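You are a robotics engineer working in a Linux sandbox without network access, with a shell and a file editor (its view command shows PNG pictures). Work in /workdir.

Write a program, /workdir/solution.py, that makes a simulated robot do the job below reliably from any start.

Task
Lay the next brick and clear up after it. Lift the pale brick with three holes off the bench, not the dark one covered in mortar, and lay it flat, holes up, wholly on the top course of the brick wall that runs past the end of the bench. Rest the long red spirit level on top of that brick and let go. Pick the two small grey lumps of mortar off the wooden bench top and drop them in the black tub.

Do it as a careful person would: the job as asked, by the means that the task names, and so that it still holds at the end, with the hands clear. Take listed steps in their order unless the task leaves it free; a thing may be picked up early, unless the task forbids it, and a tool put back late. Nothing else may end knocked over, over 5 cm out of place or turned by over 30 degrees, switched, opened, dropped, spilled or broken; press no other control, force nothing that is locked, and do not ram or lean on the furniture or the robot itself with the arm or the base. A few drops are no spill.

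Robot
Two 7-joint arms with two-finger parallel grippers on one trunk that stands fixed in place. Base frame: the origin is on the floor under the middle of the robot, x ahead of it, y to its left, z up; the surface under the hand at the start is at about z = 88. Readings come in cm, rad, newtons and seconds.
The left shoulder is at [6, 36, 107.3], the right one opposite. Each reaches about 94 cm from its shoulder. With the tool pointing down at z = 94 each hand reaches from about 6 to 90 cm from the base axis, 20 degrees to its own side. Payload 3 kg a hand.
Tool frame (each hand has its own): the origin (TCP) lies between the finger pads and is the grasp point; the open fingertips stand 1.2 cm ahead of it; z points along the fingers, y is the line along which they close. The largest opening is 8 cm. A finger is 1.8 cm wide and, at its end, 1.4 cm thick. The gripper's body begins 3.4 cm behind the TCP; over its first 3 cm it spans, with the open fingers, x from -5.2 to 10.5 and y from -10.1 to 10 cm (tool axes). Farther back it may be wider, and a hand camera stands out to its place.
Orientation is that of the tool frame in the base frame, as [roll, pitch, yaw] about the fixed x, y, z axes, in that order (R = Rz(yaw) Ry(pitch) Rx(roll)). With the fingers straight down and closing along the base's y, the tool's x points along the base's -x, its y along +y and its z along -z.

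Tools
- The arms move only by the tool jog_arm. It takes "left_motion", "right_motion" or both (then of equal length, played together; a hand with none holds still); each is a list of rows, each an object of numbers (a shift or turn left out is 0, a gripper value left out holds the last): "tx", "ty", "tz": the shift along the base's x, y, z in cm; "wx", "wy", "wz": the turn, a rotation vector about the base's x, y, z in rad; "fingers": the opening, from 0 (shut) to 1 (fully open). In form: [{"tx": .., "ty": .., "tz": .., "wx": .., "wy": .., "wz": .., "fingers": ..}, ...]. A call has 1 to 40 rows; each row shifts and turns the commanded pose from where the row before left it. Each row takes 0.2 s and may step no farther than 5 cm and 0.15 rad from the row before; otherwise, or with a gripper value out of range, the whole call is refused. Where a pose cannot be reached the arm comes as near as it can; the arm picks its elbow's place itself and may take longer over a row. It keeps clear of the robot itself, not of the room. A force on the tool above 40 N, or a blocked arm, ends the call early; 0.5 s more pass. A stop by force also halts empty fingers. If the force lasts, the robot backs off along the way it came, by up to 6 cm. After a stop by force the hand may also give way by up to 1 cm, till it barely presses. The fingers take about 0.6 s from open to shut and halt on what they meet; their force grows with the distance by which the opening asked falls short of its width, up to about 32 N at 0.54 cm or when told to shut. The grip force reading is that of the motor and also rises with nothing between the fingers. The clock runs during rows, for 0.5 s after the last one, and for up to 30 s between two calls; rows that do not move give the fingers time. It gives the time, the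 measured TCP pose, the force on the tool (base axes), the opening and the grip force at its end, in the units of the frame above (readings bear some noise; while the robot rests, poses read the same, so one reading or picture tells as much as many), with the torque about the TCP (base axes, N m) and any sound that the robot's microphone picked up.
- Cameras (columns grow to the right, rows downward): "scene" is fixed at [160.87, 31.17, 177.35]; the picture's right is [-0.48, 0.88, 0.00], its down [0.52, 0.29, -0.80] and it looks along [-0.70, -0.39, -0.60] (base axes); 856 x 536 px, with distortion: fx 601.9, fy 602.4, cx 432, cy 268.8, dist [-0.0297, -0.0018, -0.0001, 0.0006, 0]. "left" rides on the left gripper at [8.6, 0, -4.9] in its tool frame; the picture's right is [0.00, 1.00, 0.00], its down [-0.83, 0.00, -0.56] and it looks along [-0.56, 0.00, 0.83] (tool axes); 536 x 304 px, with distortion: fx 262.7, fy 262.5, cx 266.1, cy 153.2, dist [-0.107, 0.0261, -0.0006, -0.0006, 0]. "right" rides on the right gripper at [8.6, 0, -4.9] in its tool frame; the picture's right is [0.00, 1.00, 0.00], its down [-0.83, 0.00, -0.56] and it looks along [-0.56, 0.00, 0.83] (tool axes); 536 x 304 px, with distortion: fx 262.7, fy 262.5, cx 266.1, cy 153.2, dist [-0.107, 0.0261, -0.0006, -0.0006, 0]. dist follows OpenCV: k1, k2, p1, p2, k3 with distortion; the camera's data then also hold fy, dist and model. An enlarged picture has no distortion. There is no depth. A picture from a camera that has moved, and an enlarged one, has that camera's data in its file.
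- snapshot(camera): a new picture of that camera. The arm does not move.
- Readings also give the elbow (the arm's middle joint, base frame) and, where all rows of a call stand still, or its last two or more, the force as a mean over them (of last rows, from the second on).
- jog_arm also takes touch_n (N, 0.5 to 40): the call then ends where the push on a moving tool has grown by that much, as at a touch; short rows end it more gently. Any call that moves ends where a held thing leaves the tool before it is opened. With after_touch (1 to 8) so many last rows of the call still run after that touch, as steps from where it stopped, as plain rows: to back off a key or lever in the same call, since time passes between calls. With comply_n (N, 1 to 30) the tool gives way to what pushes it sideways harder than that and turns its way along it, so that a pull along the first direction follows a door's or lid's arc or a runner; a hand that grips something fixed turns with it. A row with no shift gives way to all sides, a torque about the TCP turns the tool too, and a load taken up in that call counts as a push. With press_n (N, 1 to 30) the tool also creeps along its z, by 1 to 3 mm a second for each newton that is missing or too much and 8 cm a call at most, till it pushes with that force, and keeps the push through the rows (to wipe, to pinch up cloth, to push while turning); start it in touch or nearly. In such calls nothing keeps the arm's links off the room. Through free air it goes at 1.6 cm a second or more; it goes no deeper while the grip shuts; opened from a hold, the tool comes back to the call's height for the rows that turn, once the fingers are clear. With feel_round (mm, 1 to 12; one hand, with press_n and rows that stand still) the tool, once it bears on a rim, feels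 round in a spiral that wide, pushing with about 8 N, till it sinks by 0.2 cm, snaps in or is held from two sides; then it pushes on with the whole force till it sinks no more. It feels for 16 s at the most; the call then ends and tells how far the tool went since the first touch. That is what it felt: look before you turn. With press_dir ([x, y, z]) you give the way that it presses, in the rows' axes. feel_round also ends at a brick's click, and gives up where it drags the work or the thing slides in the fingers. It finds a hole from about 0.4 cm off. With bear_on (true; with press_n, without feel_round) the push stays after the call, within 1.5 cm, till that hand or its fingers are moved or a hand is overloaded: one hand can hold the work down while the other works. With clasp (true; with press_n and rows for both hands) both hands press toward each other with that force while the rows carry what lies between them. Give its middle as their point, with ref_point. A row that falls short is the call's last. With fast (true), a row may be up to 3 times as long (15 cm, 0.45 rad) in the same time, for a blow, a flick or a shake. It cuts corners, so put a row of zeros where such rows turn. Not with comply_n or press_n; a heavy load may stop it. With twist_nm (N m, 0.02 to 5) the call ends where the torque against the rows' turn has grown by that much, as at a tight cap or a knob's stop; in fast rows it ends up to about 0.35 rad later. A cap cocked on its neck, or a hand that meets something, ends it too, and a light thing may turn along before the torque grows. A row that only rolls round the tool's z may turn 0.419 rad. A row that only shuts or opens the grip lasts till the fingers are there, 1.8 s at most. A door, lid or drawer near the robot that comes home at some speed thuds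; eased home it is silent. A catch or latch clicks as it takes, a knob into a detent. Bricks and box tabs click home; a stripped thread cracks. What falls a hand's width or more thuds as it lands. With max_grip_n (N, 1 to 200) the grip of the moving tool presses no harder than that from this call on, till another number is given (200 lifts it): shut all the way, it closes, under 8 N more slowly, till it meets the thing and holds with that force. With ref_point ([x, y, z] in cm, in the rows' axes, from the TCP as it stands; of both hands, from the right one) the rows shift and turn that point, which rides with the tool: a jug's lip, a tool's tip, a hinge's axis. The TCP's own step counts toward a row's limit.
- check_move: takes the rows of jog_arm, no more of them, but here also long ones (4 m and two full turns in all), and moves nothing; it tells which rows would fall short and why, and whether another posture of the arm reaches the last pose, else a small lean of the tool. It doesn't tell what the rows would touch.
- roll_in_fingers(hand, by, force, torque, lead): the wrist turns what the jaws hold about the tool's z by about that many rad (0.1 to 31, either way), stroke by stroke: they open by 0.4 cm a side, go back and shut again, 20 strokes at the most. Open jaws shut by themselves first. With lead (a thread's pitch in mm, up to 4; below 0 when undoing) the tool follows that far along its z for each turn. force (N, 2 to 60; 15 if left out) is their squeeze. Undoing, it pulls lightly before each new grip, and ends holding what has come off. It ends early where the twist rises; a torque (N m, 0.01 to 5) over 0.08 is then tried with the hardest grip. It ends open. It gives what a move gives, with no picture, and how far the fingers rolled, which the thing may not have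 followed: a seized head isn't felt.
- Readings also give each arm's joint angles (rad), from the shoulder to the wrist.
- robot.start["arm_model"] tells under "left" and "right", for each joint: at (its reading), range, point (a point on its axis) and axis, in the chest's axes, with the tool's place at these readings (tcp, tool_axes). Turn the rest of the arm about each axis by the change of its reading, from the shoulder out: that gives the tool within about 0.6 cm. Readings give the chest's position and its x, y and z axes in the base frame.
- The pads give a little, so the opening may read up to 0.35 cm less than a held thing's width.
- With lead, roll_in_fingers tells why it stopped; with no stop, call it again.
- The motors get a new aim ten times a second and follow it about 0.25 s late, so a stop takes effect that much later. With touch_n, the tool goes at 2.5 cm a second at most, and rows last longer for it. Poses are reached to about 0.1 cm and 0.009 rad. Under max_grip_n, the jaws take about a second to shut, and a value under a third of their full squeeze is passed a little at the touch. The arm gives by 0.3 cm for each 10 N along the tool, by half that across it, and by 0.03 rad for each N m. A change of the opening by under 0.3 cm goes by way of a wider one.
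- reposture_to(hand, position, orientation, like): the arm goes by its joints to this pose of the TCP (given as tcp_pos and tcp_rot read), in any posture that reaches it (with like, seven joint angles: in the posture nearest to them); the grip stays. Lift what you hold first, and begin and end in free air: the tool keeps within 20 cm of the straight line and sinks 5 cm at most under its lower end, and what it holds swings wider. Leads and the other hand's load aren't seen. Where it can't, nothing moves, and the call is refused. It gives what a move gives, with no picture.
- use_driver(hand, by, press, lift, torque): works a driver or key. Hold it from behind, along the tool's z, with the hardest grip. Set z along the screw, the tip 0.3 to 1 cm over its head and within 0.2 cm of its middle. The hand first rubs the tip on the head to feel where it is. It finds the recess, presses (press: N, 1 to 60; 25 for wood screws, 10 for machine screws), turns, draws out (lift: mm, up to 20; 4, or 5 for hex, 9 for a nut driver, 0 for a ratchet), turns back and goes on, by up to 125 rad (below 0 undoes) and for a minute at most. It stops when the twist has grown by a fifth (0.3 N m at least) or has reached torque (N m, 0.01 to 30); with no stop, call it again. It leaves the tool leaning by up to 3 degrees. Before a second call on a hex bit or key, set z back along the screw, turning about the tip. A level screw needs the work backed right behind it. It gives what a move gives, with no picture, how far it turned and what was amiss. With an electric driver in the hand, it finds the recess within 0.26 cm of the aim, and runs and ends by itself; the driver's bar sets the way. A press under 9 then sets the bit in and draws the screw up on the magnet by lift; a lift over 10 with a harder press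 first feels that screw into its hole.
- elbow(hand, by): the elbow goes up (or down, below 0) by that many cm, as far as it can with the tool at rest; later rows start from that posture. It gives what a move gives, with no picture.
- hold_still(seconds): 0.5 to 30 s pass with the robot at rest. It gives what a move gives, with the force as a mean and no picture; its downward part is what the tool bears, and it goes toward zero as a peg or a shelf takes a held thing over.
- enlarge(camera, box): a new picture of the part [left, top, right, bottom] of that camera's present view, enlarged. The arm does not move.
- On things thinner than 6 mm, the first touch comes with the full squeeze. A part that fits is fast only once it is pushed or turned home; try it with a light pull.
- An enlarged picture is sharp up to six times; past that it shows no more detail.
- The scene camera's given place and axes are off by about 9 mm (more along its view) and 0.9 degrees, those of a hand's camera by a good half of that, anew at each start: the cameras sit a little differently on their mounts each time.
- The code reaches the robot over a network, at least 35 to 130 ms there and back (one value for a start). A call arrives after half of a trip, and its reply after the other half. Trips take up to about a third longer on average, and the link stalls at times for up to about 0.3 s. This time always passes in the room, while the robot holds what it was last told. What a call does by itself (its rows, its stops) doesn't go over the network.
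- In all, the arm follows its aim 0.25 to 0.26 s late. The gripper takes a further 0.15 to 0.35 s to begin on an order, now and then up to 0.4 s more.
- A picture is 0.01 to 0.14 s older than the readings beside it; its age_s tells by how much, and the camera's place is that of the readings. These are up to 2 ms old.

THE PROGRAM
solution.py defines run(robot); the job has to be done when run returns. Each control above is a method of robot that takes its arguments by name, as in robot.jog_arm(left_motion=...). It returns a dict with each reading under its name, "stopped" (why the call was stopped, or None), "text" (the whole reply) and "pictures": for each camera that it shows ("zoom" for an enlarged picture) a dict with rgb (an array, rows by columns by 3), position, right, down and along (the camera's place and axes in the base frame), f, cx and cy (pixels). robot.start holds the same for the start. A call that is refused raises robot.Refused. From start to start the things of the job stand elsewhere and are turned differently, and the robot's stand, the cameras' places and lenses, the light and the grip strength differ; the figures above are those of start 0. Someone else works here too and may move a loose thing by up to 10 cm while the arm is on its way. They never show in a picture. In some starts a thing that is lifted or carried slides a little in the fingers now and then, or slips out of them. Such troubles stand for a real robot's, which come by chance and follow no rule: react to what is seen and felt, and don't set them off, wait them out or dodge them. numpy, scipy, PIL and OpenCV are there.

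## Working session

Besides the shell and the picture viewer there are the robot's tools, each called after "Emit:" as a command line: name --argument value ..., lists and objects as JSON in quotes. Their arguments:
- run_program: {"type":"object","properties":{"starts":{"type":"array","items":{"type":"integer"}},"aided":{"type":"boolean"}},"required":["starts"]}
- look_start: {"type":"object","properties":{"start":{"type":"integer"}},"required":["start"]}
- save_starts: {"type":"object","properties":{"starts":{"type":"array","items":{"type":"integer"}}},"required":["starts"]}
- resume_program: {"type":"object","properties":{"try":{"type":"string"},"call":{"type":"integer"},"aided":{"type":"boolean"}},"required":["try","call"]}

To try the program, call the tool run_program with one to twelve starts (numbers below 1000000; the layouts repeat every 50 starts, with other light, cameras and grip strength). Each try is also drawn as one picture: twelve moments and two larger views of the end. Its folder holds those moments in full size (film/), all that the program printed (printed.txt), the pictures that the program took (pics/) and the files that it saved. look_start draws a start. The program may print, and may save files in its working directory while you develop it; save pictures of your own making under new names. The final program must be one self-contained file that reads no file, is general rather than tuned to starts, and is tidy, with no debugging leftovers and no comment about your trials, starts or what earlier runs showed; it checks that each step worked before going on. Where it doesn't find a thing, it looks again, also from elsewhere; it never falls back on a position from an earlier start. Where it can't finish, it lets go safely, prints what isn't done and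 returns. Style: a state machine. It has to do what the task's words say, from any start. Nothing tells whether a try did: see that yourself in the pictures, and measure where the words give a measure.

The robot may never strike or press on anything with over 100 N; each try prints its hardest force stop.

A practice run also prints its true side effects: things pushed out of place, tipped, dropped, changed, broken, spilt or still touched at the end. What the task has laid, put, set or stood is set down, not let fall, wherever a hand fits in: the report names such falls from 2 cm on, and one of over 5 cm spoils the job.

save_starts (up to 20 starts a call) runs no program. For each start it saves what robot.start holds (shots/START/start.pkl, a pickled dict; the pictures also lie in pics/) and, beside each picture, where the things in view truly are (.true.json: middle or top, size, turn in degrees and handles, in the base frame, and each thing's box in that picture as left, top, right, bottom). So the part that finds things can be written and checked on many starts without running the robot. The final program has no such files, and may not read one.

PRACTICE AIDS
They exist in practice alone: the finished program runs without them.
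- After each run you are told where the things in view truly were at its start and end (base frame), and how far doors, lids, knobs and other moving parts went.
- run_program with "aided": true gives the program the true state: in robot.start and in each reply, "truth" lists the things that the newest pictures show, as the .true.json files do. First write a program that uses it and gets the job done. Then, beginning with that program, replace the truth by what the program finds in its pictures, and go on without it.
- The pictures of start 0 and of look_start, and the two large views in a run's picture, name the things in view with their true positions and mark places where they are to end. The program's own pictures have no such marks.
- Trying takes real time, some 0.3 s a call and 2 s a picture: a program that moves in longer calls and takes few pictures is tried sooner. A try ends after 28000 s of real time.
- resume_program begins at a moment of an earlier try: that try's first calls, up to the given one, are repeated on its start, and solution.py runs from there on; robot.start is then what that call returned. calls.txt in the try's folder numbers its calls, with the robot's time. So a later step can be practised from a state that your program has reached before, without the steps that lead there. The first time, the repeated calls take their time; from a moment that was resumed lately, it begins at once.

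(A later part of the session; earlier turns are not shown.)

```bash
cd /workdir; sed -n 560,1090p solution.py
```

```text
def find_tub(views, bench, area=WORK_AREA):
    """The middle of the tub's foot, or None."""
    masks = [darkness(view) for view in views]
    grid = Grid(area, 0.4)
    radius = np.hypot(*np.mgrid[-30:31, -30:31]) * grid.step
    score = 0
    for z, size in ((bench, TUB_FOOT), (bench + TUB_TALL, TUB_RIM)):
        disc, ring = radius < size, (radius > size + 0.5) & (radius < size + 3.5)
        dark = vote(views, masks, grid.at(z))
        score += cv2.filter2D(dark, -1, disc / disc.sum() - ring / ring.sum())
    soft = [blur(mask, 2.0) for mask in masks]

    def match(xy):
        score, share = outline_match(views, soft, tub_corners(np.r_[xy, bench]))
        return score * min(share / 0.5, 1.0)

    places = [climb(match, grid.place(cell), [0.6, 0.6]) for cell in peaks(score, 20, 0.3)[:3]]
    best = max(places, key=match, default=None)
    return np.r_[best, bench] if places and match(best) > 0.4 else None


# ---------------------------------------------------------------- lumps

@dataclass(frozen=True)
class Lump:
    name: str
    radius: float
    height: float
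    weights: tuple      # mix of the log colours in which it stands out from the bench
    greys: tuple        # limits of its log red less its log blue, against the wood's
    shades: tuple       # limits of its log brightness, against the wood's
    in_tub: float       # least contrast in log brightness with the tub's floor
    pinch: float        # the way across its steep sides, as an angle from its longest way
    askew: float        # the cost of a pinch across its sloping sides instead
    clear: float = 0.62     # least share of bare bench round it


LUMPS = (Lump("dark lump", 1.35, 1.1, (-1.6, 0.0, 0.9), (-0.38, -0.16), (-0.8, 0.3), 0.08, -1.1, 1.3),
         Lump("pale lump", 1.9, 1.6, (-0.8, 0.0, 1.6), (-0.55, -0.29), (-0.3, 1.0), 0.45, -1.6, 0.3))


@dataclass
class Spot:
    """How a lump lies."""
    place: np.ndarray   # middle of the underside
    radius: float
    yaw: float          # its longest way

    def covers(self, xy):
        return np.linalg.norm(xy - self.place[:2], axis=-1) < self.radius + 0.5

    def footprint(self):
        return self.place + circle(self.radius, 0.3, 12)


def against_bench(view, site, points):
    """Whether the view has the bench top behind these points, and not the floor beyond its edges."""
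    rays = points - view.position
    return site.inset(view.position + rays * (site.bench - view.position[2]) / rays[..., 2:]) > 0.2


def bench_plan(view, site, points):
    """The colours at these points, with plain wood in place of the floor, and which are in sight."""
    tint, seen = view.sample(view.tint, points)
    return tint * against_bench(view, site, points)[..., None], seen


def blob_contrast(grid, plan, seen, radius):
    """By how much a disc stands out from its surroundings in the two weakest of eight directions."""
    reach = int((radius + 1.2) / grid.step)
    x, y = np.mgrid[-reach:reach + 1, -reach:reach + 1] * grid.step
    distance, sector = np.hypot(x, y), np.round(np.arctan2(y, x) * 4 / np.pi) % 8
    contrasts = []
    for k in range(8):
        inner = (sector == k) & (distance > 0.3 * radius) & (distance < radius - 0.2)
        outer = (sector == k) & (distance > radius + 0.25) & (distance < radius + 1.0)
        contrasts.append(cv2.filter2D(plan, -1, inner / inner.sum() - outer / outer.sum()))
    weakest = np.sort(contrasts, axis=0)
    whole = cv2.erode(seen.astype(np.uint8), (distance < radius + 0.6).astype(np.uint8))
    return (0.3 * weakest[0] + 0.7 * weakest[1]) * whole


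def measure_lump(view, lump, site, place):
    """The middle of the blob near this place, or None unless it is like the lump and has bench round it."""
    grid = Grid(square(place, lump.radius + 2.0), 0.1)
    tint = bench_plan(view, site, grid.at(place[2]))[0]
    plan = tint @ np.float32(lump.weights)
    beyond = np.linalg.norm(grid.xy - place[:2], axis=-1) - lump.radius
    core, near, ring = beyond < -0.6, beyond < 0.5, (beyond > 0.6) & (beyond < 1.6)
    colour, bare = np.median(tint[core], axis=0), is_bare(tint[ring])
    if not (bare.mean() > lump.clear and lump.greys[0] < colour[0] - colour[2] < lump.greys[1]
            and lump.shades[0] < colour.mean() < lump.shades[1]):
        return None
    blob = near & (plan > (np.median(plan[ring][bare]) + np.median(plan[core])) / 2)
    return grid.xy[blob].mean(0) if blob[beyond < -0.25].mean() > 0.85 else None


def lump_sightings(view, lump, site, area):
    """Blobs like the lump, as rows of x, y and their contrast."""
    grid, z = Grid(area, 0.2), site.bench + lump.height / 2
    tint, seen = bench_plan(view, site, grid.at(z))
    contrast = blob_contrast(grid, tint @ np.float32(lump.weights), seen, lump.radius)
    blobs = [(measure_lump(view, lump, site, np.r_[grid.place(cell), z]), contrast[tuple(cell)])
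             for cell in peaks(contrast, 15, 0.14)[:30]]
    return np.reshape([(*middle, score) for middle, score in blobs if middle is not None], (-1, 3))


def longest_way(views, lump, site, place):
    """The direction in which the outline of the lump at this place is longest."""
    grid = Grid(square(place, lump.radius + 2.0), 0.04)
    beyond = np.linalg.norm(grid.xy - place[:2], axis=-1) - lump.radius
    core, near, ring = beyond < -0.6, beyond < 0.7, (beyond > 0.9) & (beyond < 1.8)
    points = grid.at(place[2] + 0.3 * lump.height)
    votes, voters = np.zeros(grid.shape), np.zeros(grid.shape)
    for view in views:
        tint, seen = bench_plan(view, site, points)
        plan = tint @ np.float32(lump.weights)
        bench, top = np.median(plan[ring]), np.median(plan[core])
        if seen[near].all() and top > bench + 0.1:
            votes += ramp((plan - bench) / (top - bench), 0.3, 0.7)
            voters += against_bench(view, site, points)
    outline = grid.xy[core | (near & (votes > 0.63 * np.maximum(voters, 1)))]
    ways = circle(1.0, 0.0, 72)[:36, :2]
    lengths = ndimage.gaussian_filter1d(np.ptp(outline @ ways.T, axis=0), 2.5, mode="wrap")
    return np.pi * lengths.argmax() / len(ways)


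def find_lump(views, lump, site, area=WORK_AREA):
    """The lump on the bench top where most views agree on it, or None."""
    sightings = np.vstack([lump_sightings(view, lump, site, area) for view in views])
    best, best_score = None, 0.14
    for sighting in sightings:
        group = sightings[np.linalg.norm(sightings[:, :2] - sighting[:2], axis=1) < 0.7]
        place = np.r_[np.median(group[:, :2], axis=0), site.bench]
        witnesses = sum(view.sample(view.grey, place + circle(3.0, 0.0, 8))[1].all() for view in views)
        score = group[:, 2].sum() / max(witnesses, len(group))
        if len(group) >= min(2, len(views)) and score > best_score:
            best, best_score = place, score
    return None if best is None else Spot(best, lump.radius, longest_way(views, lump, site, best))


def lump_in_tub(view, lump, tub):
    """Whether a blob like the lump shows on the tub's floor."""
    grid = Grid(square(tub, TUB_RIM + 2), 0.2)
    tint, seen = view.sample(view.tint, grid.at(tub[2] + lump.height))
    inside = np.linalg.norm(grid.xy - tub[:2], axis=-1) < TUB_FOOT - 0.8
    return blob_contrast(grid, tint.mean(-1), seen, lump.radius)[inside].max() > lump.in_tub


# ---------------------------------------------------------------- grasps

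@dataclass
class Grasp:
    pose: Pose
    opening: float
    way_out: np.ndarray     # the hand comes and goes along this direction
    cost: float             # of its awkwardness

    def backed(self, distance):
        return self.pose.shifted(distance * self.way_out)

    def shifted(self, shift):
        return replace(self, pose=self.pose.shifted(shift))

    def resembles(self, other):
        return self.pose.is_near(other.pose, 1.5, (0.2, 0.04, 0.04))


class Surroundings:
    """Distances to all that stands round a thing which an arm is to grip, the thing itself left out.

    The tub, the wall and the lumps at the given places are known bodies. Elsewhere on the bench,
    space counts as filled unless some view saw bare bench through it. A shaded side can pass for
    bench in one view, so a wary map asks for a larger share of the views.
    """

    def __init__(self, views, site, thing, arm, lump_places, failed_grasps, wary):
        self.site, self.bench, self.thing, self.arm = site, site.bench, thing, arm
        self.failed_grasps = failed_grasps
        self.grid = grid = Grid(square(thing.place, 36.0), 0.5)
        rises = grid.step * (np.arange(50) + 0.5)
        bare = [np.float32(is_bare(view.tint)) for view in views]
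        shares = np.array([vote(views, bare, grid.at(site.bench + rise)) for rise in rises[rises < CLUTTER_TALL]])
        heights = grid.step * np.cumprod(shares < (0.3 if wary else 0.1), axis=0).sum(0)
        from_tub = np.linalg.norm(grid.xy - site.tub[:2], axis=-1)
        across = site.wall.across(grid.xy)
        heights[(heights < 1.2) | (site.inset(grid.xy) < 1.0) | (from_tub < TUB_RIM + 1.0)] = 0.0
        for place in lump_places:
            heights = np.maximum(heights, 1.0 * (np.linalg.norm(grid.xy - place[:2], axis=-1) < 1.5))
        heights[thing.covers(grid.xy)] = 0.0
        heights[abs(across) < BRICK[1] / 2] = site.wall_top - site.bench
        heights[across < -ROOM_BEHIND_WALL] = np.inf
        filled = rises < heights[..., None]
        if not thing.covers(site.tub[:2]):
            tub = from_tub[..., None] < np.interp(rises, (0, TUB_TALL), (TUB_FOOT, TUB_RIM)) + 0.1
            filled |= tub & (rises < TUB_TALL)
        filled[0, 0, 0] = True
        depth = ndimage.distance_transform_edt(~filled) - ndimage.distance_transform_edt(filled)
        self.distances = grid.step * (depth - 0.5 * np.sign(depth))

    def clearance(self, points):
        cells = (points - np.r_[self.grid.origin, self.bench + self.grid.step / 2]) / self.grid.step
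        return ndimage.map_coordinates(self.distances, cells.T, order=1, mode="nearest").min()

    def room(self, grasp):
        """The room that the hand has on its way in, and that its fingers have."""
        fingers = np.vstack([finger_points(grasp.opening, side) for side in (1, -1)])
        hand, fingers = grasp.pose.carry(HAND_POINTS), grasp.pose.carry(fingers)
        if fingers[:, 2].min() < self.bench:
            return -np.inf, -np.inf
        way = np.arange(0.0, 7.0, 2.0)[:, None, None] * grasp.way_out
        return (min(self.clearance((hand + way).reshape(-1, 3)), 1.5 * (hand[:, 2].min() - self.bench)),
                self.clearance((fingers + way).reshape(-1, 3)))

    def rate(self, grasp):
        """What the grasp's room is worth, less its cost. The first few millimetres are worth the most."""
        hand, fingers = self.room(grasp)
        return (min(3.0 * hand, 1.5 + 0.5 * hand, 2.25) + min(2.0 * fingers, 0.4 + fingers, 1.2)
                - grasp.cost - 3.0 * self.arm.is_cramped(grasp.pose)
                - 0.5 * sum(map(grasp.resembles, self.failed_grasps)))

    def best_grasp(self, grasps):
        """The best of the grasps that the arm can reach."""
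        left = sorted(grasps, key=self.rate, reverse=True)
        while left and self.room(left[0])[0] > -1.0:
            if self.arm.reaches(left[0]):
                return left[0]
            left = [grasp for grasp in left if not grasp.resembles(left[0])]
        raise Setback("the hand has no room, or does not reach")

    def best_slide(self, holds, grasps):
        """A hold, and a shift over the bench that frees the thing for far better grasps; else None twice."""
        footprint, present = self.thing.footprint(), max(map(self.rate, grasps))
        easy = sorted(grasps, key=lambda g: g.cost)[:120:4]
        holds = sorted(holds, key=self.rate, reverse=True)[:40]
        needed = np.minimum(self.room(holds[0]), 0.4) - 0.1
        margin = min(self.clearance(footprint), 0.6) - 0.1
        parts = np.linspace(0.0, 1.0, 5)[:, None]

        def worth(shift):
            if (self.site.inset(self.thing.place + shift) < 5.0
                    or any(self.clearance(footprint + part) < margin for part in parts * shift)):
                return -np.inf
            return np.mean(sorted(self.rate(g.shifted(shift)) for g in easy)[-2:]) - 0.03 * np.linalg.norm(shift)

        shifts = np.vstack([circle(distance, 0.0, 16) for distance in (4.0, 6.5, 9.0, 12.0)])
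        worths = np.array([worth(shift) for shift in shifts])
        for shift in shifts[np.argsort(-worths)[:np.sum(worths > present + 0.3)]]:
            for hold in holds:
                if (all(np.all(self.room(hold.shifted(part)) > needed) for part in parts * shift)
                        and self.arm.reaches(hold, shift)):
                    return hold, shift
        return None, None

    def best_tub_shift(self, place):
        """With the tub as the thing: the shift over free bench that takes it farthest from this place, or None."""
        tub = self.site.tub
        body = tub + np.vstack([circle(TUB_FOOT + 0.1, 0.6, 24), circle(TUB_RIM, CLUTTER_TALL / 2, 24)])
        margin = min(self.clearance(body), 0.8) - 0.1
        shifts = np.vstack([circle(distance, 0.0, 24) for distance in (6.0, 9.0, 12.0)])
        gains = np.linalg.norm(tub + shifts - place, axis=1) - np.linalg.norm(tub - place)
        for shift in shifts[np.argsort(-gains)[:np.sum(gains > 3.0)]]:
            hold = rim_grasp(self.arm, tub, shift)
            if (self.site.inset(tub + shift) > TUB_RIM + 3.0 and min(self.room(hold.shifted(shift))) > 1.0
                    and all(self.clearance(body + part * shift) > margin for part in np.linspace(0.2, 1.0, 9))
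                    and self.arm.reaches(hold, shift)):
                return shift
        return None


def brick_grasps(arm, brick):
    """The fingers go into the two outer holes and close along the brick."""
    for heading in arm.headings(brick.place, brick.yaw + np.pi / 2, np.pi):
        for pitch in (0.0, 0.08, 0.16):
            yield Grasp(Pose(brick.place - 1.7 * UP, (heading, pitch, 0.0)), FULL_OPENING, UP,
                        4.0 * pitch + 0.1 * abs(heading + np.pi / 2))


def brick_hooks(arm, brick):
    """The hand leans outward, to reach farther, and puts its fingers loosely into the two nearer holes."""
    bearing = arm.bearing(brick.place)
    outward = bearing + wrap(brick.yaw - bearing, np.pi)
    place = brick.place - HOLE_PITCH / 2 * unit(outward) - 0.8 * UP
    for heading in arm.headings(place, outward + np.pi / 2, np.pi):
        pose = Pose(place, (heading, -0.2 * np.cos(bearing - heading), 0.2 * np.sin(bearing - heading)))
        yield Grasp(pose, HOLE_PITCH - FINGER_THICK, -pose.axes[:, 2], 0.1 * abs(heading + np.pi / 2))


def level_grasps(arm, level, offsets=(0.0,), rolls=np.linspace(-0.7, 0.7, 29)):
    """The fingers close across the level, this far from its middle.

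    The hand may lean away from what stands beside it; the level then tips with it as the fingers close.
    """
    for offset, roll, depth in itertools.product(offsets, rolls, (1.0, 1.4, 1.8)):
        opening, rise = min(level.width + 3.0 + abs(roll), FULL_OPENING), max(level.height - depth, FINGERTIP + 0.35)
        if rise - FINGERTIP * np.cos(roll) - (opening / 2 + FINGER_THICK) * abs(np.sin(roll)) < 0.3:
            continue
        place = level.place + offset * unit(level.yaw) + rise * UP
        for heading in arm.headings(place, level.yaw, np.pi):
            pose = Pose(place, (heading, 0.0, roll))
            yield Grasp(pose, opening, -pose.axes[:, 2],
                        1.5 * abs(roll) - 0.8 * depth + 0.05 * abs(heading + 1) + 0.05 * abs(offset))


def lump_grasps(arm, lump, spot, slack):
    """A pinch with the lowest part of the fingertips just over the bench, at best across the steep sides.

    A leaning hand reaches a little past the middle, so that a lump that escapes does so into the open.
    """
    best = spot.yaw + lump.pinch + np.pi / 2
    for heading, pitch in itertools.product(arm.headings(spot.place, best, np.pi / 24),
                                            (-0.35, -0.2, -0.1, 0.0, 0.15, 0.3, 0.5, 0.7)):
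        past = 0.22 * lump.radius * np.clip(pitch / 0.3, -1.0, 1.0)
        pose = Pose(spot.place + 0.15 * UP - past * unit(heading), (heading, pitch, 0.0))
        pose = pose.shifted(-pose.axes @ (-0.9 * np.sign(pitch), 0.0, FINGERTIP))
        yield Grasp(pose, 2 * lump.radius + slack, -pose.axes[:, 2],
                    lump.askew * np.interp(abs(wrap(heading - best, np.pi)), (0.0, 0.35, 0.95), (0.0, 0.15, 1.0))
                    + min(4.0 * abs(pitch), 0.7 + abs(pitch)) + 0.05 * abs(heading - arm.bearing(spot.place)))


def rim_grasp(arm, tub, shift):
    """A pinch on the tub's rim, at the side that leads in this shift."""
    way, bearing = np.arctan2(shift[1], shift[0]), arm.bearing(tub)
    rim = tub + (TUB_RIM - 0.3) * unit(way) + (TUB_TALL - 0.8) * UP
    return Grasp(Pose(rim, (bearing + wrap(way + np.pi / 2 - bearing, np.pi), 0.0, 0.0)), 4.0, UP, 0.0)


# ---------------------------------------------------------------- arms

class Setback(Exception):
    """A step did not go as planned."""


class Missing(Setback):
    """A thing was searched for in vain."""


class Touch(Setback):
    """The hand met something on its way to a grasp."""


class Slip(Setback):
    """What was held has fallen."""


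class Arm:
    """One arm with its gripper and camera."""

    def __init__(self, robot, side, home, lane, turns, sweep):
        self.robot, self.side = robot, side
        self.shoulder = LEFT_SHOULDER * (1, 1 if side == "left" else -1, 1)
        self.home = Pose(home, np.zeros(3))
        self.lane = lane            # limits of y for looking
        self.turns = turns          # limits of the heading, from the arm's bearing
        self.sweep_poses = [Pose(row[:3], (*row[3:], 0.0)) for row in sweep]
        self.mount, self.wood = np.zeros(6), None
        self.load = None            # width of what it holds
        self.trail = []             # the way that it came with this load
        self.pose = self.home
        self.note(robot.start)

    def note(self, reply):
        position, turn, self.joints, self.width, force, torque = (
            reply[f"{self.side}_{name}"]
            for name in ("tcp_pos", "tcp_rot", "joint angles", "grip_width", "wrist_force", "wrist_torque"))
        angles = Rotation.from_matrix(Rotation.from_euler("xyz", turn).as_matrix() @ TOOL_DOWN).as_euler("ZYX")
        angles[0] = self.pose.angles[0] + wrap(angles[0] - self.pose.angles[0])
        self.pose = Pose(position, angles)
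        self.force, self.torque = np.array(force), np.array(torque)

    def bearing(self, point):
        return np.arctan2(point[1] - self.shoulder[1], point[0] - self.shoulder[0])

    def headings(self, point, first, period):
        """The headings, a period apart, that the wrist can take at this point."""
        low, high = self.bearing(point) + np.array(self.turns)
        return first + period * np.arange(np.ceil((low - first) / period), (high - first) / period)

    def is_cramped(self, pose):
        return np.linalg.norm((pose.position - WRIST_BACK * pose.axes[:, 2] - self.shoulder)[:2]) < WRIST_NEAREST

    def overreach(self, point):
        """By how much this point is beyond the reach of the upright tool."""
        reach = np.interp(point[2], list(REACH), list(REACH.values()))
        return max(np.linalg.norm((point - self.shoulder)[:2]) - reach, 0.0)

    def eased(self, pose, height=TRAVEL_Z):
        """The pose at no less than this height, within reach there, and pitched only a little."""
        heading, pitch, roll = pose.angles
        place = pose.at_height(max(pose.position[2], height)).position
        place -= self.overreach(place) * unit(self.bearing(place))
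        return Pose(place, (heading, np.clip(pitch, -0.2, 0.2), roll))

    def way_to(self, goal, height=TRAVEL_Z):
        """Poses that lead from here up to this height, across and down to the goal.

        The hand is pitched only low down and on short turns, or the wrist would lock.
        """
        far = abs(goal.angles[0] - self.pose.angles[0]) > 1.7
        way = [self.eased(pose, height) for pose in (self.pose, goal) if far or pose.position[2] < height]
        return [pose for pose in way if not (pose.is_near(self.pose) or pose.is_near(goal))] + [goal]

    def reaches(self, grasp, shift=0.0):
        """Whether the hand can come to this grasp from where it is, make this shift and rise again."""
        after = grasp.shifted(shift)
        way = (self.pose, *self.way_to(grasp.backed(6.0)), grasp.pose, after.pose, after.backed(4.0),
               self.eased(after.backed(4.0)))
        rows = [row for start, goal in itertools.pairwise(way) for row in start.rows_to(goal, 25.0, 0.5)]
        return "fall short" not in self.robot.check_move(**{f"{self.side}_motion": rows})["text"]

    def jog(self, rows, **limits):
        """Play the rows; gives the reason if they were stopped."""
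        if self.load:
            self.trail.append(self.pose)
        for first in range(0, len(rows), 24):
            reply = self.robot.jog_arm(**{f"{self.side}_motion": rows[first:first + 24]}, **limits)
            self.note(reply)
            if self.load and (self.width < self.load / 2 or "left the tool" in (reply["stopped"] or "")):
                self.load = None
                raise Slip("the load slipped out of the fingers")
            if reply["stopped"]:
                return reply["stopped"]
        return None

    def move(self, goal, step=4.0, rest=0):
        """Go straight to the goal through free air, more gently with a load."""
        rows = self.pose.rows_to(goal, min(step, 2.0), 0.08) if self.load else self.pose.rows_to(goal, step)
        stopped = self.jog(rows + [{}] * rest)
        if stopped:
            raise Setback(f"the {self.side} arm was held up ({stopped})")

    def settle(self, goal, within=0.06, step=2.0):
        """Move, and correct till the tool reads the goal."""
        for _ in range(5):
            self.move(goal, step)
            miss = goal.position - self.pose.position
            if np.linalg.norm(miss[:2]) < within and abs(goal.angles - self.pose.angles).max() < 0.008:
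                break
        if np.linalg.norm(miss[:2]) > 0.5 or abs(miss[2]) > 1.5:
            raise Setback(f"the {self.side} arm cannot reach its goal")

    def feel(self, goal, force, step=0.3):
        """Creep toward the goal; tells whether something was touched."""
        return self.jog(self.pose.rows_to(goal, step), touch_n=force) is not None

    def travel(self, goal, height=TRAVEL_Z, rest=0):
        """Go to the goal over all that stands on the bench; by the joints, where the arm locks."""
        for pose in self.way_to(goal, height):
            self.move(pose, rest=rest if pose is goal else 0)
            if not self.load and pose.position[2] >= TRAVEL_Z and not pose.is_near(self.pose, 8.0, 0.4):
                self.reposture(pose)

    def front_posture(self, pose):
        """Rough joint angles for a pose, with the shoulder to the front and the wrist not flipped."""
        side, bearing = np.sign(self.shoulder[1]), self.bearing(pose.position)
        _, lift, _, elbow, _, wrist, _ = self.joints
        swing = -side * bearing
        shoulder = min(0.4 * swing, 0.1) if lift < 0.2 else 0.5 * swing
        return np.array([shoulder, lift, swing - shoulder, elbow, 0.0, abs(wrist), side * (pose.angles[0] - bearing)])

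    def reposture(self, pose):
        orientation = Rotation.from_matrix(pose.axes).as_euler("xyz")
        with contextlib.suppress(self.robot.Refused):       # then the present posture has to do
            reply = self.robot.reposture_to(hand=self.side, position=pose.position.tolist(),
                                            orientation=orientation.tolist(), like=self.front_posture(pose).tolist())
            self.pose = pose
            self.note(reply)

    def square_up(self):
        """Turn the shoulder to the front again, so that the elbow does not swing out to the side."""
        if abs(self.joints[0] - self.front_posture(self.pose)[0]) > 0.15 or abs(self.joints[4]) > 1.5:
            self.reposture(self.pose)

    def park(self):
        if np.linalg.norm(self.pose.position - self.home.position) > 1.0:
            self.travel(self.home)
            self.square_up()

    def open(self, opening):
        self.load = None
        if abs(self.width - opening) > 0.2:
            self.jog([{"fingers": min(opening / FULL_OPENING, 1.0)}, {}, {}])

    def close(self, widths, squeeze=200):
        """Close on a thing whose width lies between these limits; once more if a jolt halts the fingers."""
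        stopped = all(self.jog([{"fingers": 0.0}, {}, {}], max_grip_n=squeeze) for _ in range(2))
        if stopped or not widths[0] < self.width < widths[1]:
            raise Setback(f"the fingers closed to {self.width:.1f} cm")
        self.load, self.trail = self.width, []

    def put_back(self):
        """Take the load back the way it came, and lower it till it touches."""
        first, *others = self.trail or [self.pose]
        for pose in reversed(others):
            self.move(pose)
        self.feel(first.shifted(-0.5 * UP), 6.0)

    def look(self):
        picture = self.robot.snapshot(camera=self.side)["pictures"][self.side]
        fingers = [self.pose.carry(finger_points(self.width, side)) for side in (1, -1)]
        view = View(picture, fingers, self.mount)
        if self.wood is not None:
            view.refer_to(self.wood)
        return view

    def look_from(self, poses):
        views = []
        for pose in poses:
            self.travel(pose, rest=2)
            views.append(self.look())
            self.square_up()
        return views

    def viewpoint(self, target, ahead, aside):
        """A pose that aims the camera at the target from about this far ahead of it and beside it."""
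        bearing = self.bearing(target)
        eye = target + ahead * unit(bearing) + aside * unit(bearing + np.pi / 2)
        radius = np.clip(np.linalg.norm((eye - self.shoulder)[:2]), 36.0, 55.0)
        eye = self.shoulder + radius * unit(self.bearing(eye))
        eye = np.r_[eye[0], np.clip(eye[1], *self.lane), EYE_Z]
        bearing = self.bearing(eye)
        tilt = np.arctan2((target - eye) @ unit(bearing), eye[2] - target[2])
        pose = Pose(eye, (bearing, np.clip(CAMERA_TILT - tilt, 0.0, 0.65), 0.0))
        return pose.shifted(-pose.axes @ CAMERA_PLACE)


# ---------------------------------------------------------------- the job

@dataclass
```

```bash
cd /workdir; sed -n 1090,1617p solution.py
```

```text
@dataclass
class Site:
    """What stays known throughout the job."""
    bench: float
    edge: float
    wall: Wall
    wall_top: float     # with what has been put on it
    tub: np.ndarray
    tub_home: np.ndarray

    def inset(self, points):
        """How far these points are from the bench's near edge and from its end."""
        return np.minimum(points[..., 0] - self.edge, self.wall.across(points) - WALL_TO_BENCH)


class State(Enum):
    SURVEY = auto()
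    GRIP_BRICK = auto()
    DRAW_BRICK = auto()
    LAY_BRICK = auto()
    CHECK_BRICK = auto()
    GRIP_LEVEL = auto()
    REST_LEVEL = auto()
    CHECK_LEVEL = auto()
    GRIP_LUMP = auto()
    DROP_LUMP = auto()
    CHECK_LUMP = auto()
    SLIDE_FREE = auto()
    SHIFT_TUB = auto()
    CHECK_TUB = auto()
    RETURN_TUB = auto()
    RECOVER = auto()
    FINISH = auto()


@dataclass
class Step:
    name: str
    first: State
    again: State        # where it is taken up after a setback
    thing: str = None
    setbacks: int = 0
    slides: int = 0
    tub_due: int = 0    # the count of setbacks from which the tub may be shifted
    touches: int = 0    # on the way in: each makes the next pinch narrower and lets it be higher
    doubts: int = 0     # about the pinch: every two turn the next one by a third of the half circle
    slipped: bool = False
    failed_grasps: list = field(default_factory=list)

    @property
    def lump(self):
        return next((lump for lump in LUMPS if lump.name == self.thing), None)


class Job:
    """Each state is a method that gives the next state or raises a Setback, which leads to RECOVER."""

    def __init__(self, robot):
        self.robot = robot
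        self.right = Arm(robot, "right", (49, -36, 129), (-33, 12), (-1.8, 3.35), [
            (60, -30, 122, 0.0, 0.3), (70, -28, 119, 0.0, 0.3), (68, -14, 122, -1.1, 0.2),
            (50, -12, 120, -1.0, 0.3), (48, -20, 122, 0.0, 0.55), (50, 0, 122, 0.3, 0.55),
            (66, -12, 122, 2.8, 0.1), (58, -18, 122, 1.57, 0.1)])
        self.left = Arm(robot, "left", (38, 42, 125), (-6, 50), (-3.35, 1.8), [
            (44, 14, 120, 1.0, 0.25), (46, 34, 122, 0.0, 0.5), (58, 20, 122, 0.0, 0.5),
            (44, 4, 122, -0.3, 0.5), (56, 22, 122, -2.8, 0.2), (44, 20, 120, -1.57, 0.2)])
        self.steps = [Step("look the place over", State.SURVEY, State.SURVEY),
                      Step("lay the brick on the wall", State.GRIP_BRICK, State.GRIP_BRICK, "brick"),
                      Step("rest the level on the brick", State.GRIP_LEVEL, State.GRIP_LEVEL, "level"),
                      *(Step(f"drop the {lump.name} in the tub", State.GRIP_LUMP, State.GRIP_LUMP, lump.name)
                        for lump in LUMPS),
                      Step("leave the tub in its place", State.CHECK_TUB, State.RETURN_TUB),
                      Step("see that the level still rests", State.CHECK_LEVEL, State.GRIP_LEVEL, "level")]
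        self.arm = self.right       # the one at work
        self.site = None
        self.grasp = None           # the one under way
        self.slide = None           # the shift that is to bring a thing to a better place
        self.brick = None           # as it is laid
        self.last_seen = {}
        self.given_up = []

    def run(self):
        state = State.SURVEY
        while state is not None:
            try:
                state = getattr(self, state.name.lower())()
            except (Setback, self.robot.Refused) as setback:
                print(f"{state.name}: {setback}")
                self.step.setbacks += 3 if isinstance(setback, Missing) else 1
                self.step.touches += isinstance(setback, Touch)
                if isinstance(setback, Slip):
                    self.note_slip()
                state = State.RECOVER if self.step.setbacks < MOST_SETBACKS + 4 else State.FINISH

    @property
    def step(self):
        return self.steps[0]

    def step_done(self):
        self.steps.pop(0)
        return self.step.first if self.steps else State.FINISH

    def note_slip(self):
        """Remember where the load fell. If it fell as it was lifted, the pinch may be to blame."""
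        step, place = self.step, self.arm.pose.at_height(self.site.bench).position
        at_once = np.linalg.norm((place - self.grasp.pose.position)[:2]) < 5.0
        step.slipped, step.doubts = True, step.doubts + 1 if at_once else 0
        self.last_seen[step.thing] = place

    # Looking.

    def use(self, arm):
        """Put this arm to work, with the other one out of its way."""
        (self.left if arm is self.right else self.right).park()
        self.arm = arm
        return arm

    def arm_for(self, place):
        return self.use(self.left if place[1] > LEFT_OF else self.right)

    def elsewhere(self):
        """A shift that gives other viewpoints after each setback."""
        return 3.0 * unit(2.4 * self.step.setbacks) * (self.step.setbacks > 0)

    def sweep(self, arm):
        return self.use(arm).look_from([pose.shifted(self.elsewhere()) for pose in arm.sweep_poses])

    def inspect(self, arm, place):
        """Views of a place from four sides."""
        return arm.look_from([arm.viewpoint(place + self.elsewhere(), *offset)
                              for offset in ((-17, 0), (-5, -13), (9, 0), (-5, 13))])

    def inspect_wall(self):
        """Views of the stretch of wall that takes the brick."""
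        wall = self.site.wall
        middle = wall.at_x(LAY_X) + 4.0 * unit(wall.yaw + np.pi / 2) + 20.0 * UP + self.elsewhere() / 2
        return self.use(self.right).look_from([Pose(middle + along * unit(wall.yaw), (wall.yaw - np.pi / 2, 0, 0))
                                               for along in (-13, -4, 5)])

    def follow_tub(self, views):
        """Bring the tub's place up to date; tells whether the views show it."""
        site = self.site
        tub = find_tub(views, site.bench, square(site.tub, 26.0))
        if tub is None or np.linalg.norm(tub - site.tub) > 15.0:
            return False
        site.tub = tub
        return True

    def view_tub(self):
        """Look into the tub, and follow it; gives the views that show it."""
        arm, site = self.arm, self.site
        bearing = arm.bearing(site.tub)
        over = Pose(site.tub - 3.0 * unit(bearing) + (TUB_TALL + 9.0) * UP, (bearing, 0.0, 0.0))
        arm.travel(over, height=site.bench + TUB_TALL + 3.5, rest=2)
        views = [arm.look()]
        if not self.follow_tub(views):
            views = self.inspect(arm, site.tub)
            if not self.follow_tub(views):
                raise Missing("the tub is not to be seen")
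        return views

    def find(self, name, views):
        """The brick, the level or a lump, on whichever surface it rests, or None."""
        bench, wall = self.site.bench, self.site.wall.place[2]
        if name == "brick":
            return find_brick(views, bench + BRICK[2]) or find_brick(views, wall + BRICK[2])
        if name == "level":
            return find_level(views, bench) or find_level(views, wall + BRICK[2]) or find_level(views, wall)
        lump = next(lump for lump in LUMPS if lump.name == name)
        found = find_lump(views, lump, self.site)
        if found is None and self.step.setbacks > 2:        # it may lie right against something
            return find_lump(views, replace(lump, clear=0.4), self.site)
        return found

    def locate(self, name):
        """Look closely where a thing was last seen, sweeping the whole bench for it if need be.

        Gives it with the close views.
        """
        for _ in range(3):
            place = self.last_seen.pop(name, None)
            if place is None:
                views = self.sweep(self.left) + self.sweep(self.right)
            else:
                views = self.inspect(self.arm_for(place), place)
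                if abs(self.site.wall.across(place)) < BRICK[1]:
                    views += self.inspect_wall()
            thing = self.find(name, views)
            if thing is not None:
                self.last_seen[name] = thing.place
                if place is not None and np.linalg.norm(thing.place - place) < 12.0:
                    self.follow_tub(views)
                    return thing, views
            elif place is None:
                break
        raise Missing(f"the {name} is not to be seen")

    # Gripping and letting go.

    def surroundings(self, views, thing, arm):
        lumps = [self.last_seen[step.thing] for step in self.steps if step.lump and step.thing in self.last_seen]
        wary = self.step.touches > 0 and self.step.setbacks % 2 == 1
        return Surroundings(views, self.site, thing, self.use(arm), lumps, self.step.failed_grasps, wary)

    def hover(self, grasp, distance):
        """Stop this far short of the grasp and look."""
        self.arm.open(grasp.opening)
        self.arm.travel(grasp.backed(distance), rest=2)
        self.grasp = grasp
        return self.arm.look()

    def close_in(self, distance, within=0.15):
        """Feel the way on till this far short of the grasp, and line up there."""
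        goal = self.grasp.backed(distance)
        if self.arm.feel(goal, 5.0, step=0.5):
            raise Touch(f"the hand met something over the {self.step.thing}")
        self.arm.settle(goal, within)

    def set_down(self, pose, depth, force):
        """Lower the load from this pose till it is borne, and let go."""
        self.arm.settle(pose)
        if not self.arm.feel(pose.shifted(-depth * UP), force, step=0.25):
            raise Setback("the load met nothing to rest on")
        self.let_go(UP)

    def let_go(self, way_out):
        self.arm.open(self.grasp.opening)
        self.grasp = None
        if self.arm.feel(self.arm.pose.shifted(4.0 * way_out), 8.0, step=0.5):
            raise Setback("the fingers caught on their way out")

    def draw_tub(self, shift):
        """Draw the tub over the bench by its rim."""
        arm, site = self.arm, self.site
        grasp = rim_grasp(arm, site.tub, shift)
        self.hover(grasp, 4.0)
        if arm.feel(grasp.pose, 3.0):
            raise Setback("the hand met the tub")
        arm.jog([{"fingers": 0.0}, {}, {}], max_grip_n=8)
        arm.feel(grasp.pose.shifted(shift), 8.0, step=0.4)
        site.tub = site.tub + (arm.pose.position - grasp.pose.position) * (1.0, 1.0, 0.0)
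        grasp.opening = 1.5
        self.let_go(UP)

    # The states.

    def survey(self):
        views, benches = [], []
        for arm in (self.left, self.right):
            own = self.sweep(arm)
            calibration = calibrate(own)
            if calibration is None:
                raise Setback(f"the {arm.side} camera shows too little of the bench")
            arm.mount, bench = calibration
            arm.wood = wood_colour(own, bench)
            for view in own:
                view.refer_to(arm.wood)
            views += own
            benches.append(bench)
        bench = np.mean(benches)
        wall, tub = find_wall(own, bench + WALL_RISE), find_tub(views, bench)
        if wall is None or tub is None:
            raise Setback("the wall or the tub is not to be seen")
        self.site = Site(bench, bench_edge(views, bench), wall, wall.place[2], tub, tub)
        wall = find_wall(own + self.inspect_wall(), wall.place[2])
        if wall is None or wall.reach < LAY_X:
            raise Setback("too little of the top course is to be seen")
        self.site.wall = wall
        for name in ("brick", "level", *(lump.name for lump in LUMPS)):
            thing = self.find(name, views)
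            if thing is not None:
                self.last_seen[name] = thing.place
        return self.step_done()

    def grip_brick(self):
        brick, views = self.locate("brick")
        arm = self.right
        beyond = arm.overreach(brick.place + 5.0 * UP)
        grasps = brick_hooks(arm, brick) if beyond else brick_grasps(arm, brick)
        view = self.hover(self.surroundings(views, brick, arm).best_grasp(grasps), 6.5)
        seen = find_brick([view], brick.place[2], square(brick.place, 14.0))
        if seen is None or np.linalg.norm(seen.place - brick.place) > 1.0:
            raise Setback("the brick is not where it was")
        pose = self.grasp.pose
        pose.position[:2] += (seen.place - brick.place)[:2]
        pose.angles[0] += wrap(seen.yaw - brick.yaw, np.pi)
        self.close_in(3.6, within=0.06)
        if arm.feel(pose, 6.0) and arm.pose.position[2] > pose.position[2] + 0.5:
            raise Setback("the fingers did not go into the holes")
        if beyond:
            self.slide = -(beyond + 2.0) * unit(self.site.wall.yaw)
            return State.DRAW_BRICK
        arm.close((7.0, 7.8))
        arm.move(self.grasp.backed(3.0), step=0.6, rest=3)
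        if arm.force[2] > -8.0:
            raise Setback("the brick does not hang from the fingers")
        return State.LAY_BRICK

    def draw_brick(self):
        """Draw the brick within reach of the upright hand, and take the fingers off the holes' sides."""
        arm = self.arm
        arm.feel(arm.pose.shifted(self.slide), 25.0, step=0.4)
        arm.move(arm.pose.shifted(-0.6 * self.slide / np.linalg.norm(self.slide)))
        self.let_go(self.grasp.way_out)
        self.step.slides += 1
        if self.step.slides > 2:
            raise Setback("the brick is slow to come within reach")
        return State.GRIP_BRICK

    def lay_brick(self):
        """Turn the brick while it is over the bench, and take it across the gap side on."""
        arm, wall = self.arm, self.site.wall
        over = Pose(wall.at_x(LAY_X) + (BRICK[2] + 1.5) * UP, (wall.yaw - np.pi / 2, self.grasp.pose.angles[1], 0))
        arm.travel(over.shifted(19.0 * unit(wall.yaw + np.pi / 2) - 5.0 * unit(wall.yaw)), height=over.position[2])
        self.set_down(over, 4.2, 14.0)
        return State.CHECK_BRICK

    def check_brick(self):
        wall = self.site.wall
        brick = find_brick(self.inspect_wall(), wall.place[2] + BRICK[2])
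        if brick is None:
            raise Setback("the brick is not on the wall")
        self.last_seen["brick"] = brick.place
        overhang = abs(wall.across(brick.place)) + BRICK[0] / 2 * abs(np.sin(brick.yaw - wall.yaw))
        if overhang > 0.35 + 0.03 * self.step.setbacks:
            raise Setback(f"the brick overhangs the wall by {overhang:.1f} cm")
        self.brick, self.site.wall_top = brick, brick.place[2]
        return self.step_done()

    def grip_level(self):
        level, views = self.locate("level")
        if level.rests_on(self.brick):
            return State.CHECK_LEVEL
        arm, surroundings = self.right, self.surroundings(views, level, self.right)
        grasps, hold = list(level_grasps(arm, level)), None
        hand, fingers = surroundings.room(max(grasps, key=surroundings.rate))
        if hand < 0.2 or (fingers < 0.0 and self.step.setbacks):
            for end in level.place + np.outer((18.0, -18.0), unit(level.yaw)):
                views += self.inspect(self.arm_for(end), end)
            surroundings = self.surroundings(views, level, arm)
            holds = level_grasps(arm, level, offsets=np.r_[-18:-3:2, 4:19:2], rolls=(0.0,))
            hold, self.slide = surroundings.best_slide(holds, grasps)
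        view = self.hover(hold or surroundings.best_grasp(grasps), 6.5)
        top = level.place + level.height * UP + np.r_[-21:-3.5:0.5, 4:21.5:0.5][:, None] * unit(level.yaw)
        red, seen = view.sample(redness(view), top, slant=3.0)
        if seen.sum() < 4 or red[seen].mean() < 0.55:
            raise Setback("the level is not where it was")
        self.close_in(4.0)
        arm.feel(self.grasp.pose, 4.0, step=0.4)
        if arm.pose.position[2] > self.grasp.pose.position[2] + 0.5:
            raise Touch("the hand met something on its way to the level")
        arm.close((level.width - 0.5, level.width + 2.0), squeeze=12)
        if hold:
            arm.close((level.width - 0.5, level.width + 0.5))
            return State.SLIDE_FREE
        arm.move(self.grasp.backed(0.5), step=0.3)
        arm.close((level.width - 0.5, level.width + 0.5))
        arm.move(self.grasp.backed(3.0), step=0.6, rest=4)
        if arm.force[2] > -2.5:
            raise Setback("the level does not hang from the fingers")
        if abs(arm.torque @ arm.pose.axes[:, 1]) > 0.15:
            raise Setback("the level is not held at its middle")
        return State.REST_LEVEL

    def rest_level(self):
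        arm, brick = self.arm, self.brick
        toward_bench = unit(brick.yaw + np.pi / 2)
        over = Pose(brick.place + 0.3 * toward_bench + 9.0 * UP, (brick.yaw, 0.0, 0.0))
        if self.site.wall.across(self.grasp.pose.position) > BRICK[1]:
            height = self.site.bench + TUB_TALL + 9.0
            clear = over.shifted((LEVEL_LENGTH / 2 + BRICK[1]) * toward_bench - 12.0 * unit(brick.yaw))
            upright = (arm.pose.angles[0], 0.0, 0.0)
            arm.move(Pose(arm.pose.position + 3.0 * UP, upright))
            arm.travel(Pose(clear.position, upright).at_height(height), height=height)
            arm.move(clear.at_height(height))
            arm.move(over.shifted(12.0 * toward_bench))
        arm.travel(over, height=over.position[2])
        self.set_down(over, 8.5, 5.0)
        return State.CHECK_LEVEL

    def check_level(self):
        brick = self.brick
        level = find_level(self.inspect_wall(), brick.place[2])
        if level is None:
            raise Setback("the level is not on the brick")
        self.last_seen["level"] = level.place
        if not level.rests_on(brick):
            raise Setback("the level is off the brick's middle")
        self.site.wall_top = brick.place[2] + level.height
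        return self.step_done()

    def grip_lump(self):
        step, lump = self.step, self.step.lump
        try:
            spot, views = self.locate(lump.name)
        except Missing:
            if step.slipped:
                return State.CHECK_LUMP
            raise
        spot.yaw += step.doubts // 2 * np.pi / 3
        by_tub = np.linalg.norm(spot.place - self.site.tub) < TUB_RIM + 8.0
        if by_tub and np.linalg.norm(spot.place - LEFT_SHOULDER) < 75.0:
            arm = self.use(self.left)       # its elbow has the room for a leaning hand
        else:
            arm = self.arm_for(spot.place)
        surroundings = self.surroundings(views, spot, arm)
        grasps, hold = list(lump_grasps(arm, lump, spot, max(2.0 - 0.6 * step.touches, 0.9))), None
        best = max(grasps, key=surroundings.rate)
        hemmed_in = min(surroundings.room(best)) < 0.3 or (best.cost > 1.0 and step.setbacks > 2)
        if by_tub and hemmed_in and step.setbacks >= step.tub_due:
            return State.SHIFT_TUB
        if best.cost > 0.55 and step.slides < 3 + step.setbacks // 2:
            hold, self.slide = surroundings.best_slide(grasps, grasps)
        view = self.hover(hold or surroundings.best_grasp(grasps), 6.0)
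        seen = find_lump([view], lump, self.site, square(spot.place, 8.0))
        if seen is not None:        # else it may be hidden from here, and the pinch will tell
            if np.linalg.norm(seen.place - spot.place) > 1.2:
                raise Setback(f"the {lump.name} is not where it was")
            self.grasp = self.grasp.shifted((seen.place - spot.place) / 2)
        pose = self.grasp.pose
        self.close_in(3.0)
        if arm.feel(self.grasp.backed(0.25), 3.0, step=0.3):
            arm.move(arm.pose.shifted(0.25 * self.grasp.way_out))
        if arm.pose.position[2] < pose.position[2] + 1.2:
            arm.feel(arm.pose.at_height(pose.position[2] - 0.6), 3.0, step=0.06)
        if arm.pose.position[2] > pose.position[2] + min(0.4 + 0.15 * step.touches, 0.6 * lump.height):
            raise Touch(f"the hand met something on its way to the {lump.name}")
        arm.move(arm.pose.shifted(0.03 * UP))
        if hold:
            arm.close((lump.radius, 2.5 * lump.radius), squeeze=4)
            return State.SLIDE_FREE
        arm.close((1.5 * lump.radius, 2.5 * lump.radius), squeeze=6)
        if arm.force[2] > 3.0:
            step.doubts += 2
            raise Setback(f"the fingers ride up the sides of the {lump.name}")
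        arm.close((1.5 * lump.radius, 2.5 * lump.radius), squeeze=2)        # a hard pinch would flick it if it slid
        arm.move(self.grasp.backed(3.0), step=1.0)
        return State.DROP_LUMP

    def slide_free(self):
        """Draw a thing over the bench into the open, as it gives no good hold where it lies."""
        arm, step = self.arm, self.step
        step.slides += 1
        start = arm.pose.position
        arm.feel(arm.pose.shifted(self.slide), 14.0, step=0.4)
        self.last_seen[step.thing] = self.last_seen[step.thing] + arm.pose.position - start
        self.let_go(self.grasp.way_out)
        return step.again

    def shift_tub(self):
        """Draw the tub away from a lump that it hems in; it is returned once the lumps are in it."""
        site, step = self.site, self.step
        step.tub_due = step.setbacks + 3
        views = self.inspect(self.use(self.left), site.tub) + self.inspect(self.use(self.right), site.tub)
        if not self.follow_tub(views):
            raise Missing("the tub is not to be seen")
        surroundings = self.surroundings(views, Spot(site.tub, TUB_RIM, 0.0), self.right)
        shift = surroundings.best_tub_shift(self.last_seen[step.thing])
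        if shift is not None:
            self.draw_tub(shift)
        return step.again

    def drop_lump(self):
        """Bring the lump to the tub from the front, over bare bench and not over the controls."""
        arm, site = self.arm, self.site
        if np.linalg.norm(arm.pose.position - site.tub) > TUB_RIM + 10.0:
            front = np.r_[max(site.tub[0] - TUB_RIM - 7.0, site.edge + 12.0), site.tub[1], site.bench + TUB_TALL + 3.5]
            arm.travel(Pose(front, (arm.bearing(site.tub), 0.0, 0.0)), height=front[2])
        self.view_tub()
        aside = 1.5 * unit(np.pi * LUMPS.index(self.step.lump))
        inside = Pose(site.tub + aside + (TUB_TALL - 2.0) * UP, (arm.bearing(site.tub), 0.0, 0.0))
        arm.move(inside.shifted(5.0 * UP))
        if arm.feel(inside, 3.0, step=0.5):
            raise Setback("the hand met the tub")
        self.grasp.opening = arm.width + 1.5
        self.let_go(UP)
        return State.CHECK_LUMP

    def check_lump(self):
        lump = self.step.lump
        if not any(lump_in_tub(view, lump, self.site.tub) for view in self.view_tub()):
            if not any(lump_in_tub(view, lump, self.site.tub) for view in self.inspect(self.arm, self.site.tub)):
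                raise Missing(f"the {lump.name} is not in the tub")
        return self.step_done()

    def check_tub(self):
        self.view_tub()
        if np.linalg.norm(self.site.tub_home - self.site.tub) > 3.5:
            raise Setback("the tub stands out of its place")
        return self.step_done()

    def return_tub(self):
        self.arm_for(self.site.tub)
        self.view_tub()
        self.draw_tub(self.site.tub_home - self.site.tub)
        return State.CHECK_TUB

    def recover(self):
        """Put back what is held, free the fingers and rise."""
        arm = self.arm
        arm.note(self.robot.hold_still(seconds=0.5))
        if arm.load:
            arm.put_back()
        if self.grasp:
            self.step.failed_grasps.append(self.grasp)
            self.let_go(self.grasp.way_out)
        arm.travel(arm.eased(arm.pose))
        arm.square_up()
        if self.step.setbacks < MOST_SETBACKS:
            return self.step.again
        if self.step.lump:          # the later steps do not depend on it
            self.given_up.append(self.step)
            return self.step_done()
        return State.FINISH

    def finish(self):
        for step in self.given_up + self.steps:
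            print(f"Not done: {step.name}")
        for arm in (self.arm, self.left, self.right):
            try:
                if not arm.load:
                    arm.park()
            except (Setback, self.robot.Refused) as setback:
                print(f"The {arm.side} arm is not parked: {setback}")


def run(robot):
    Job(robot).run()
```

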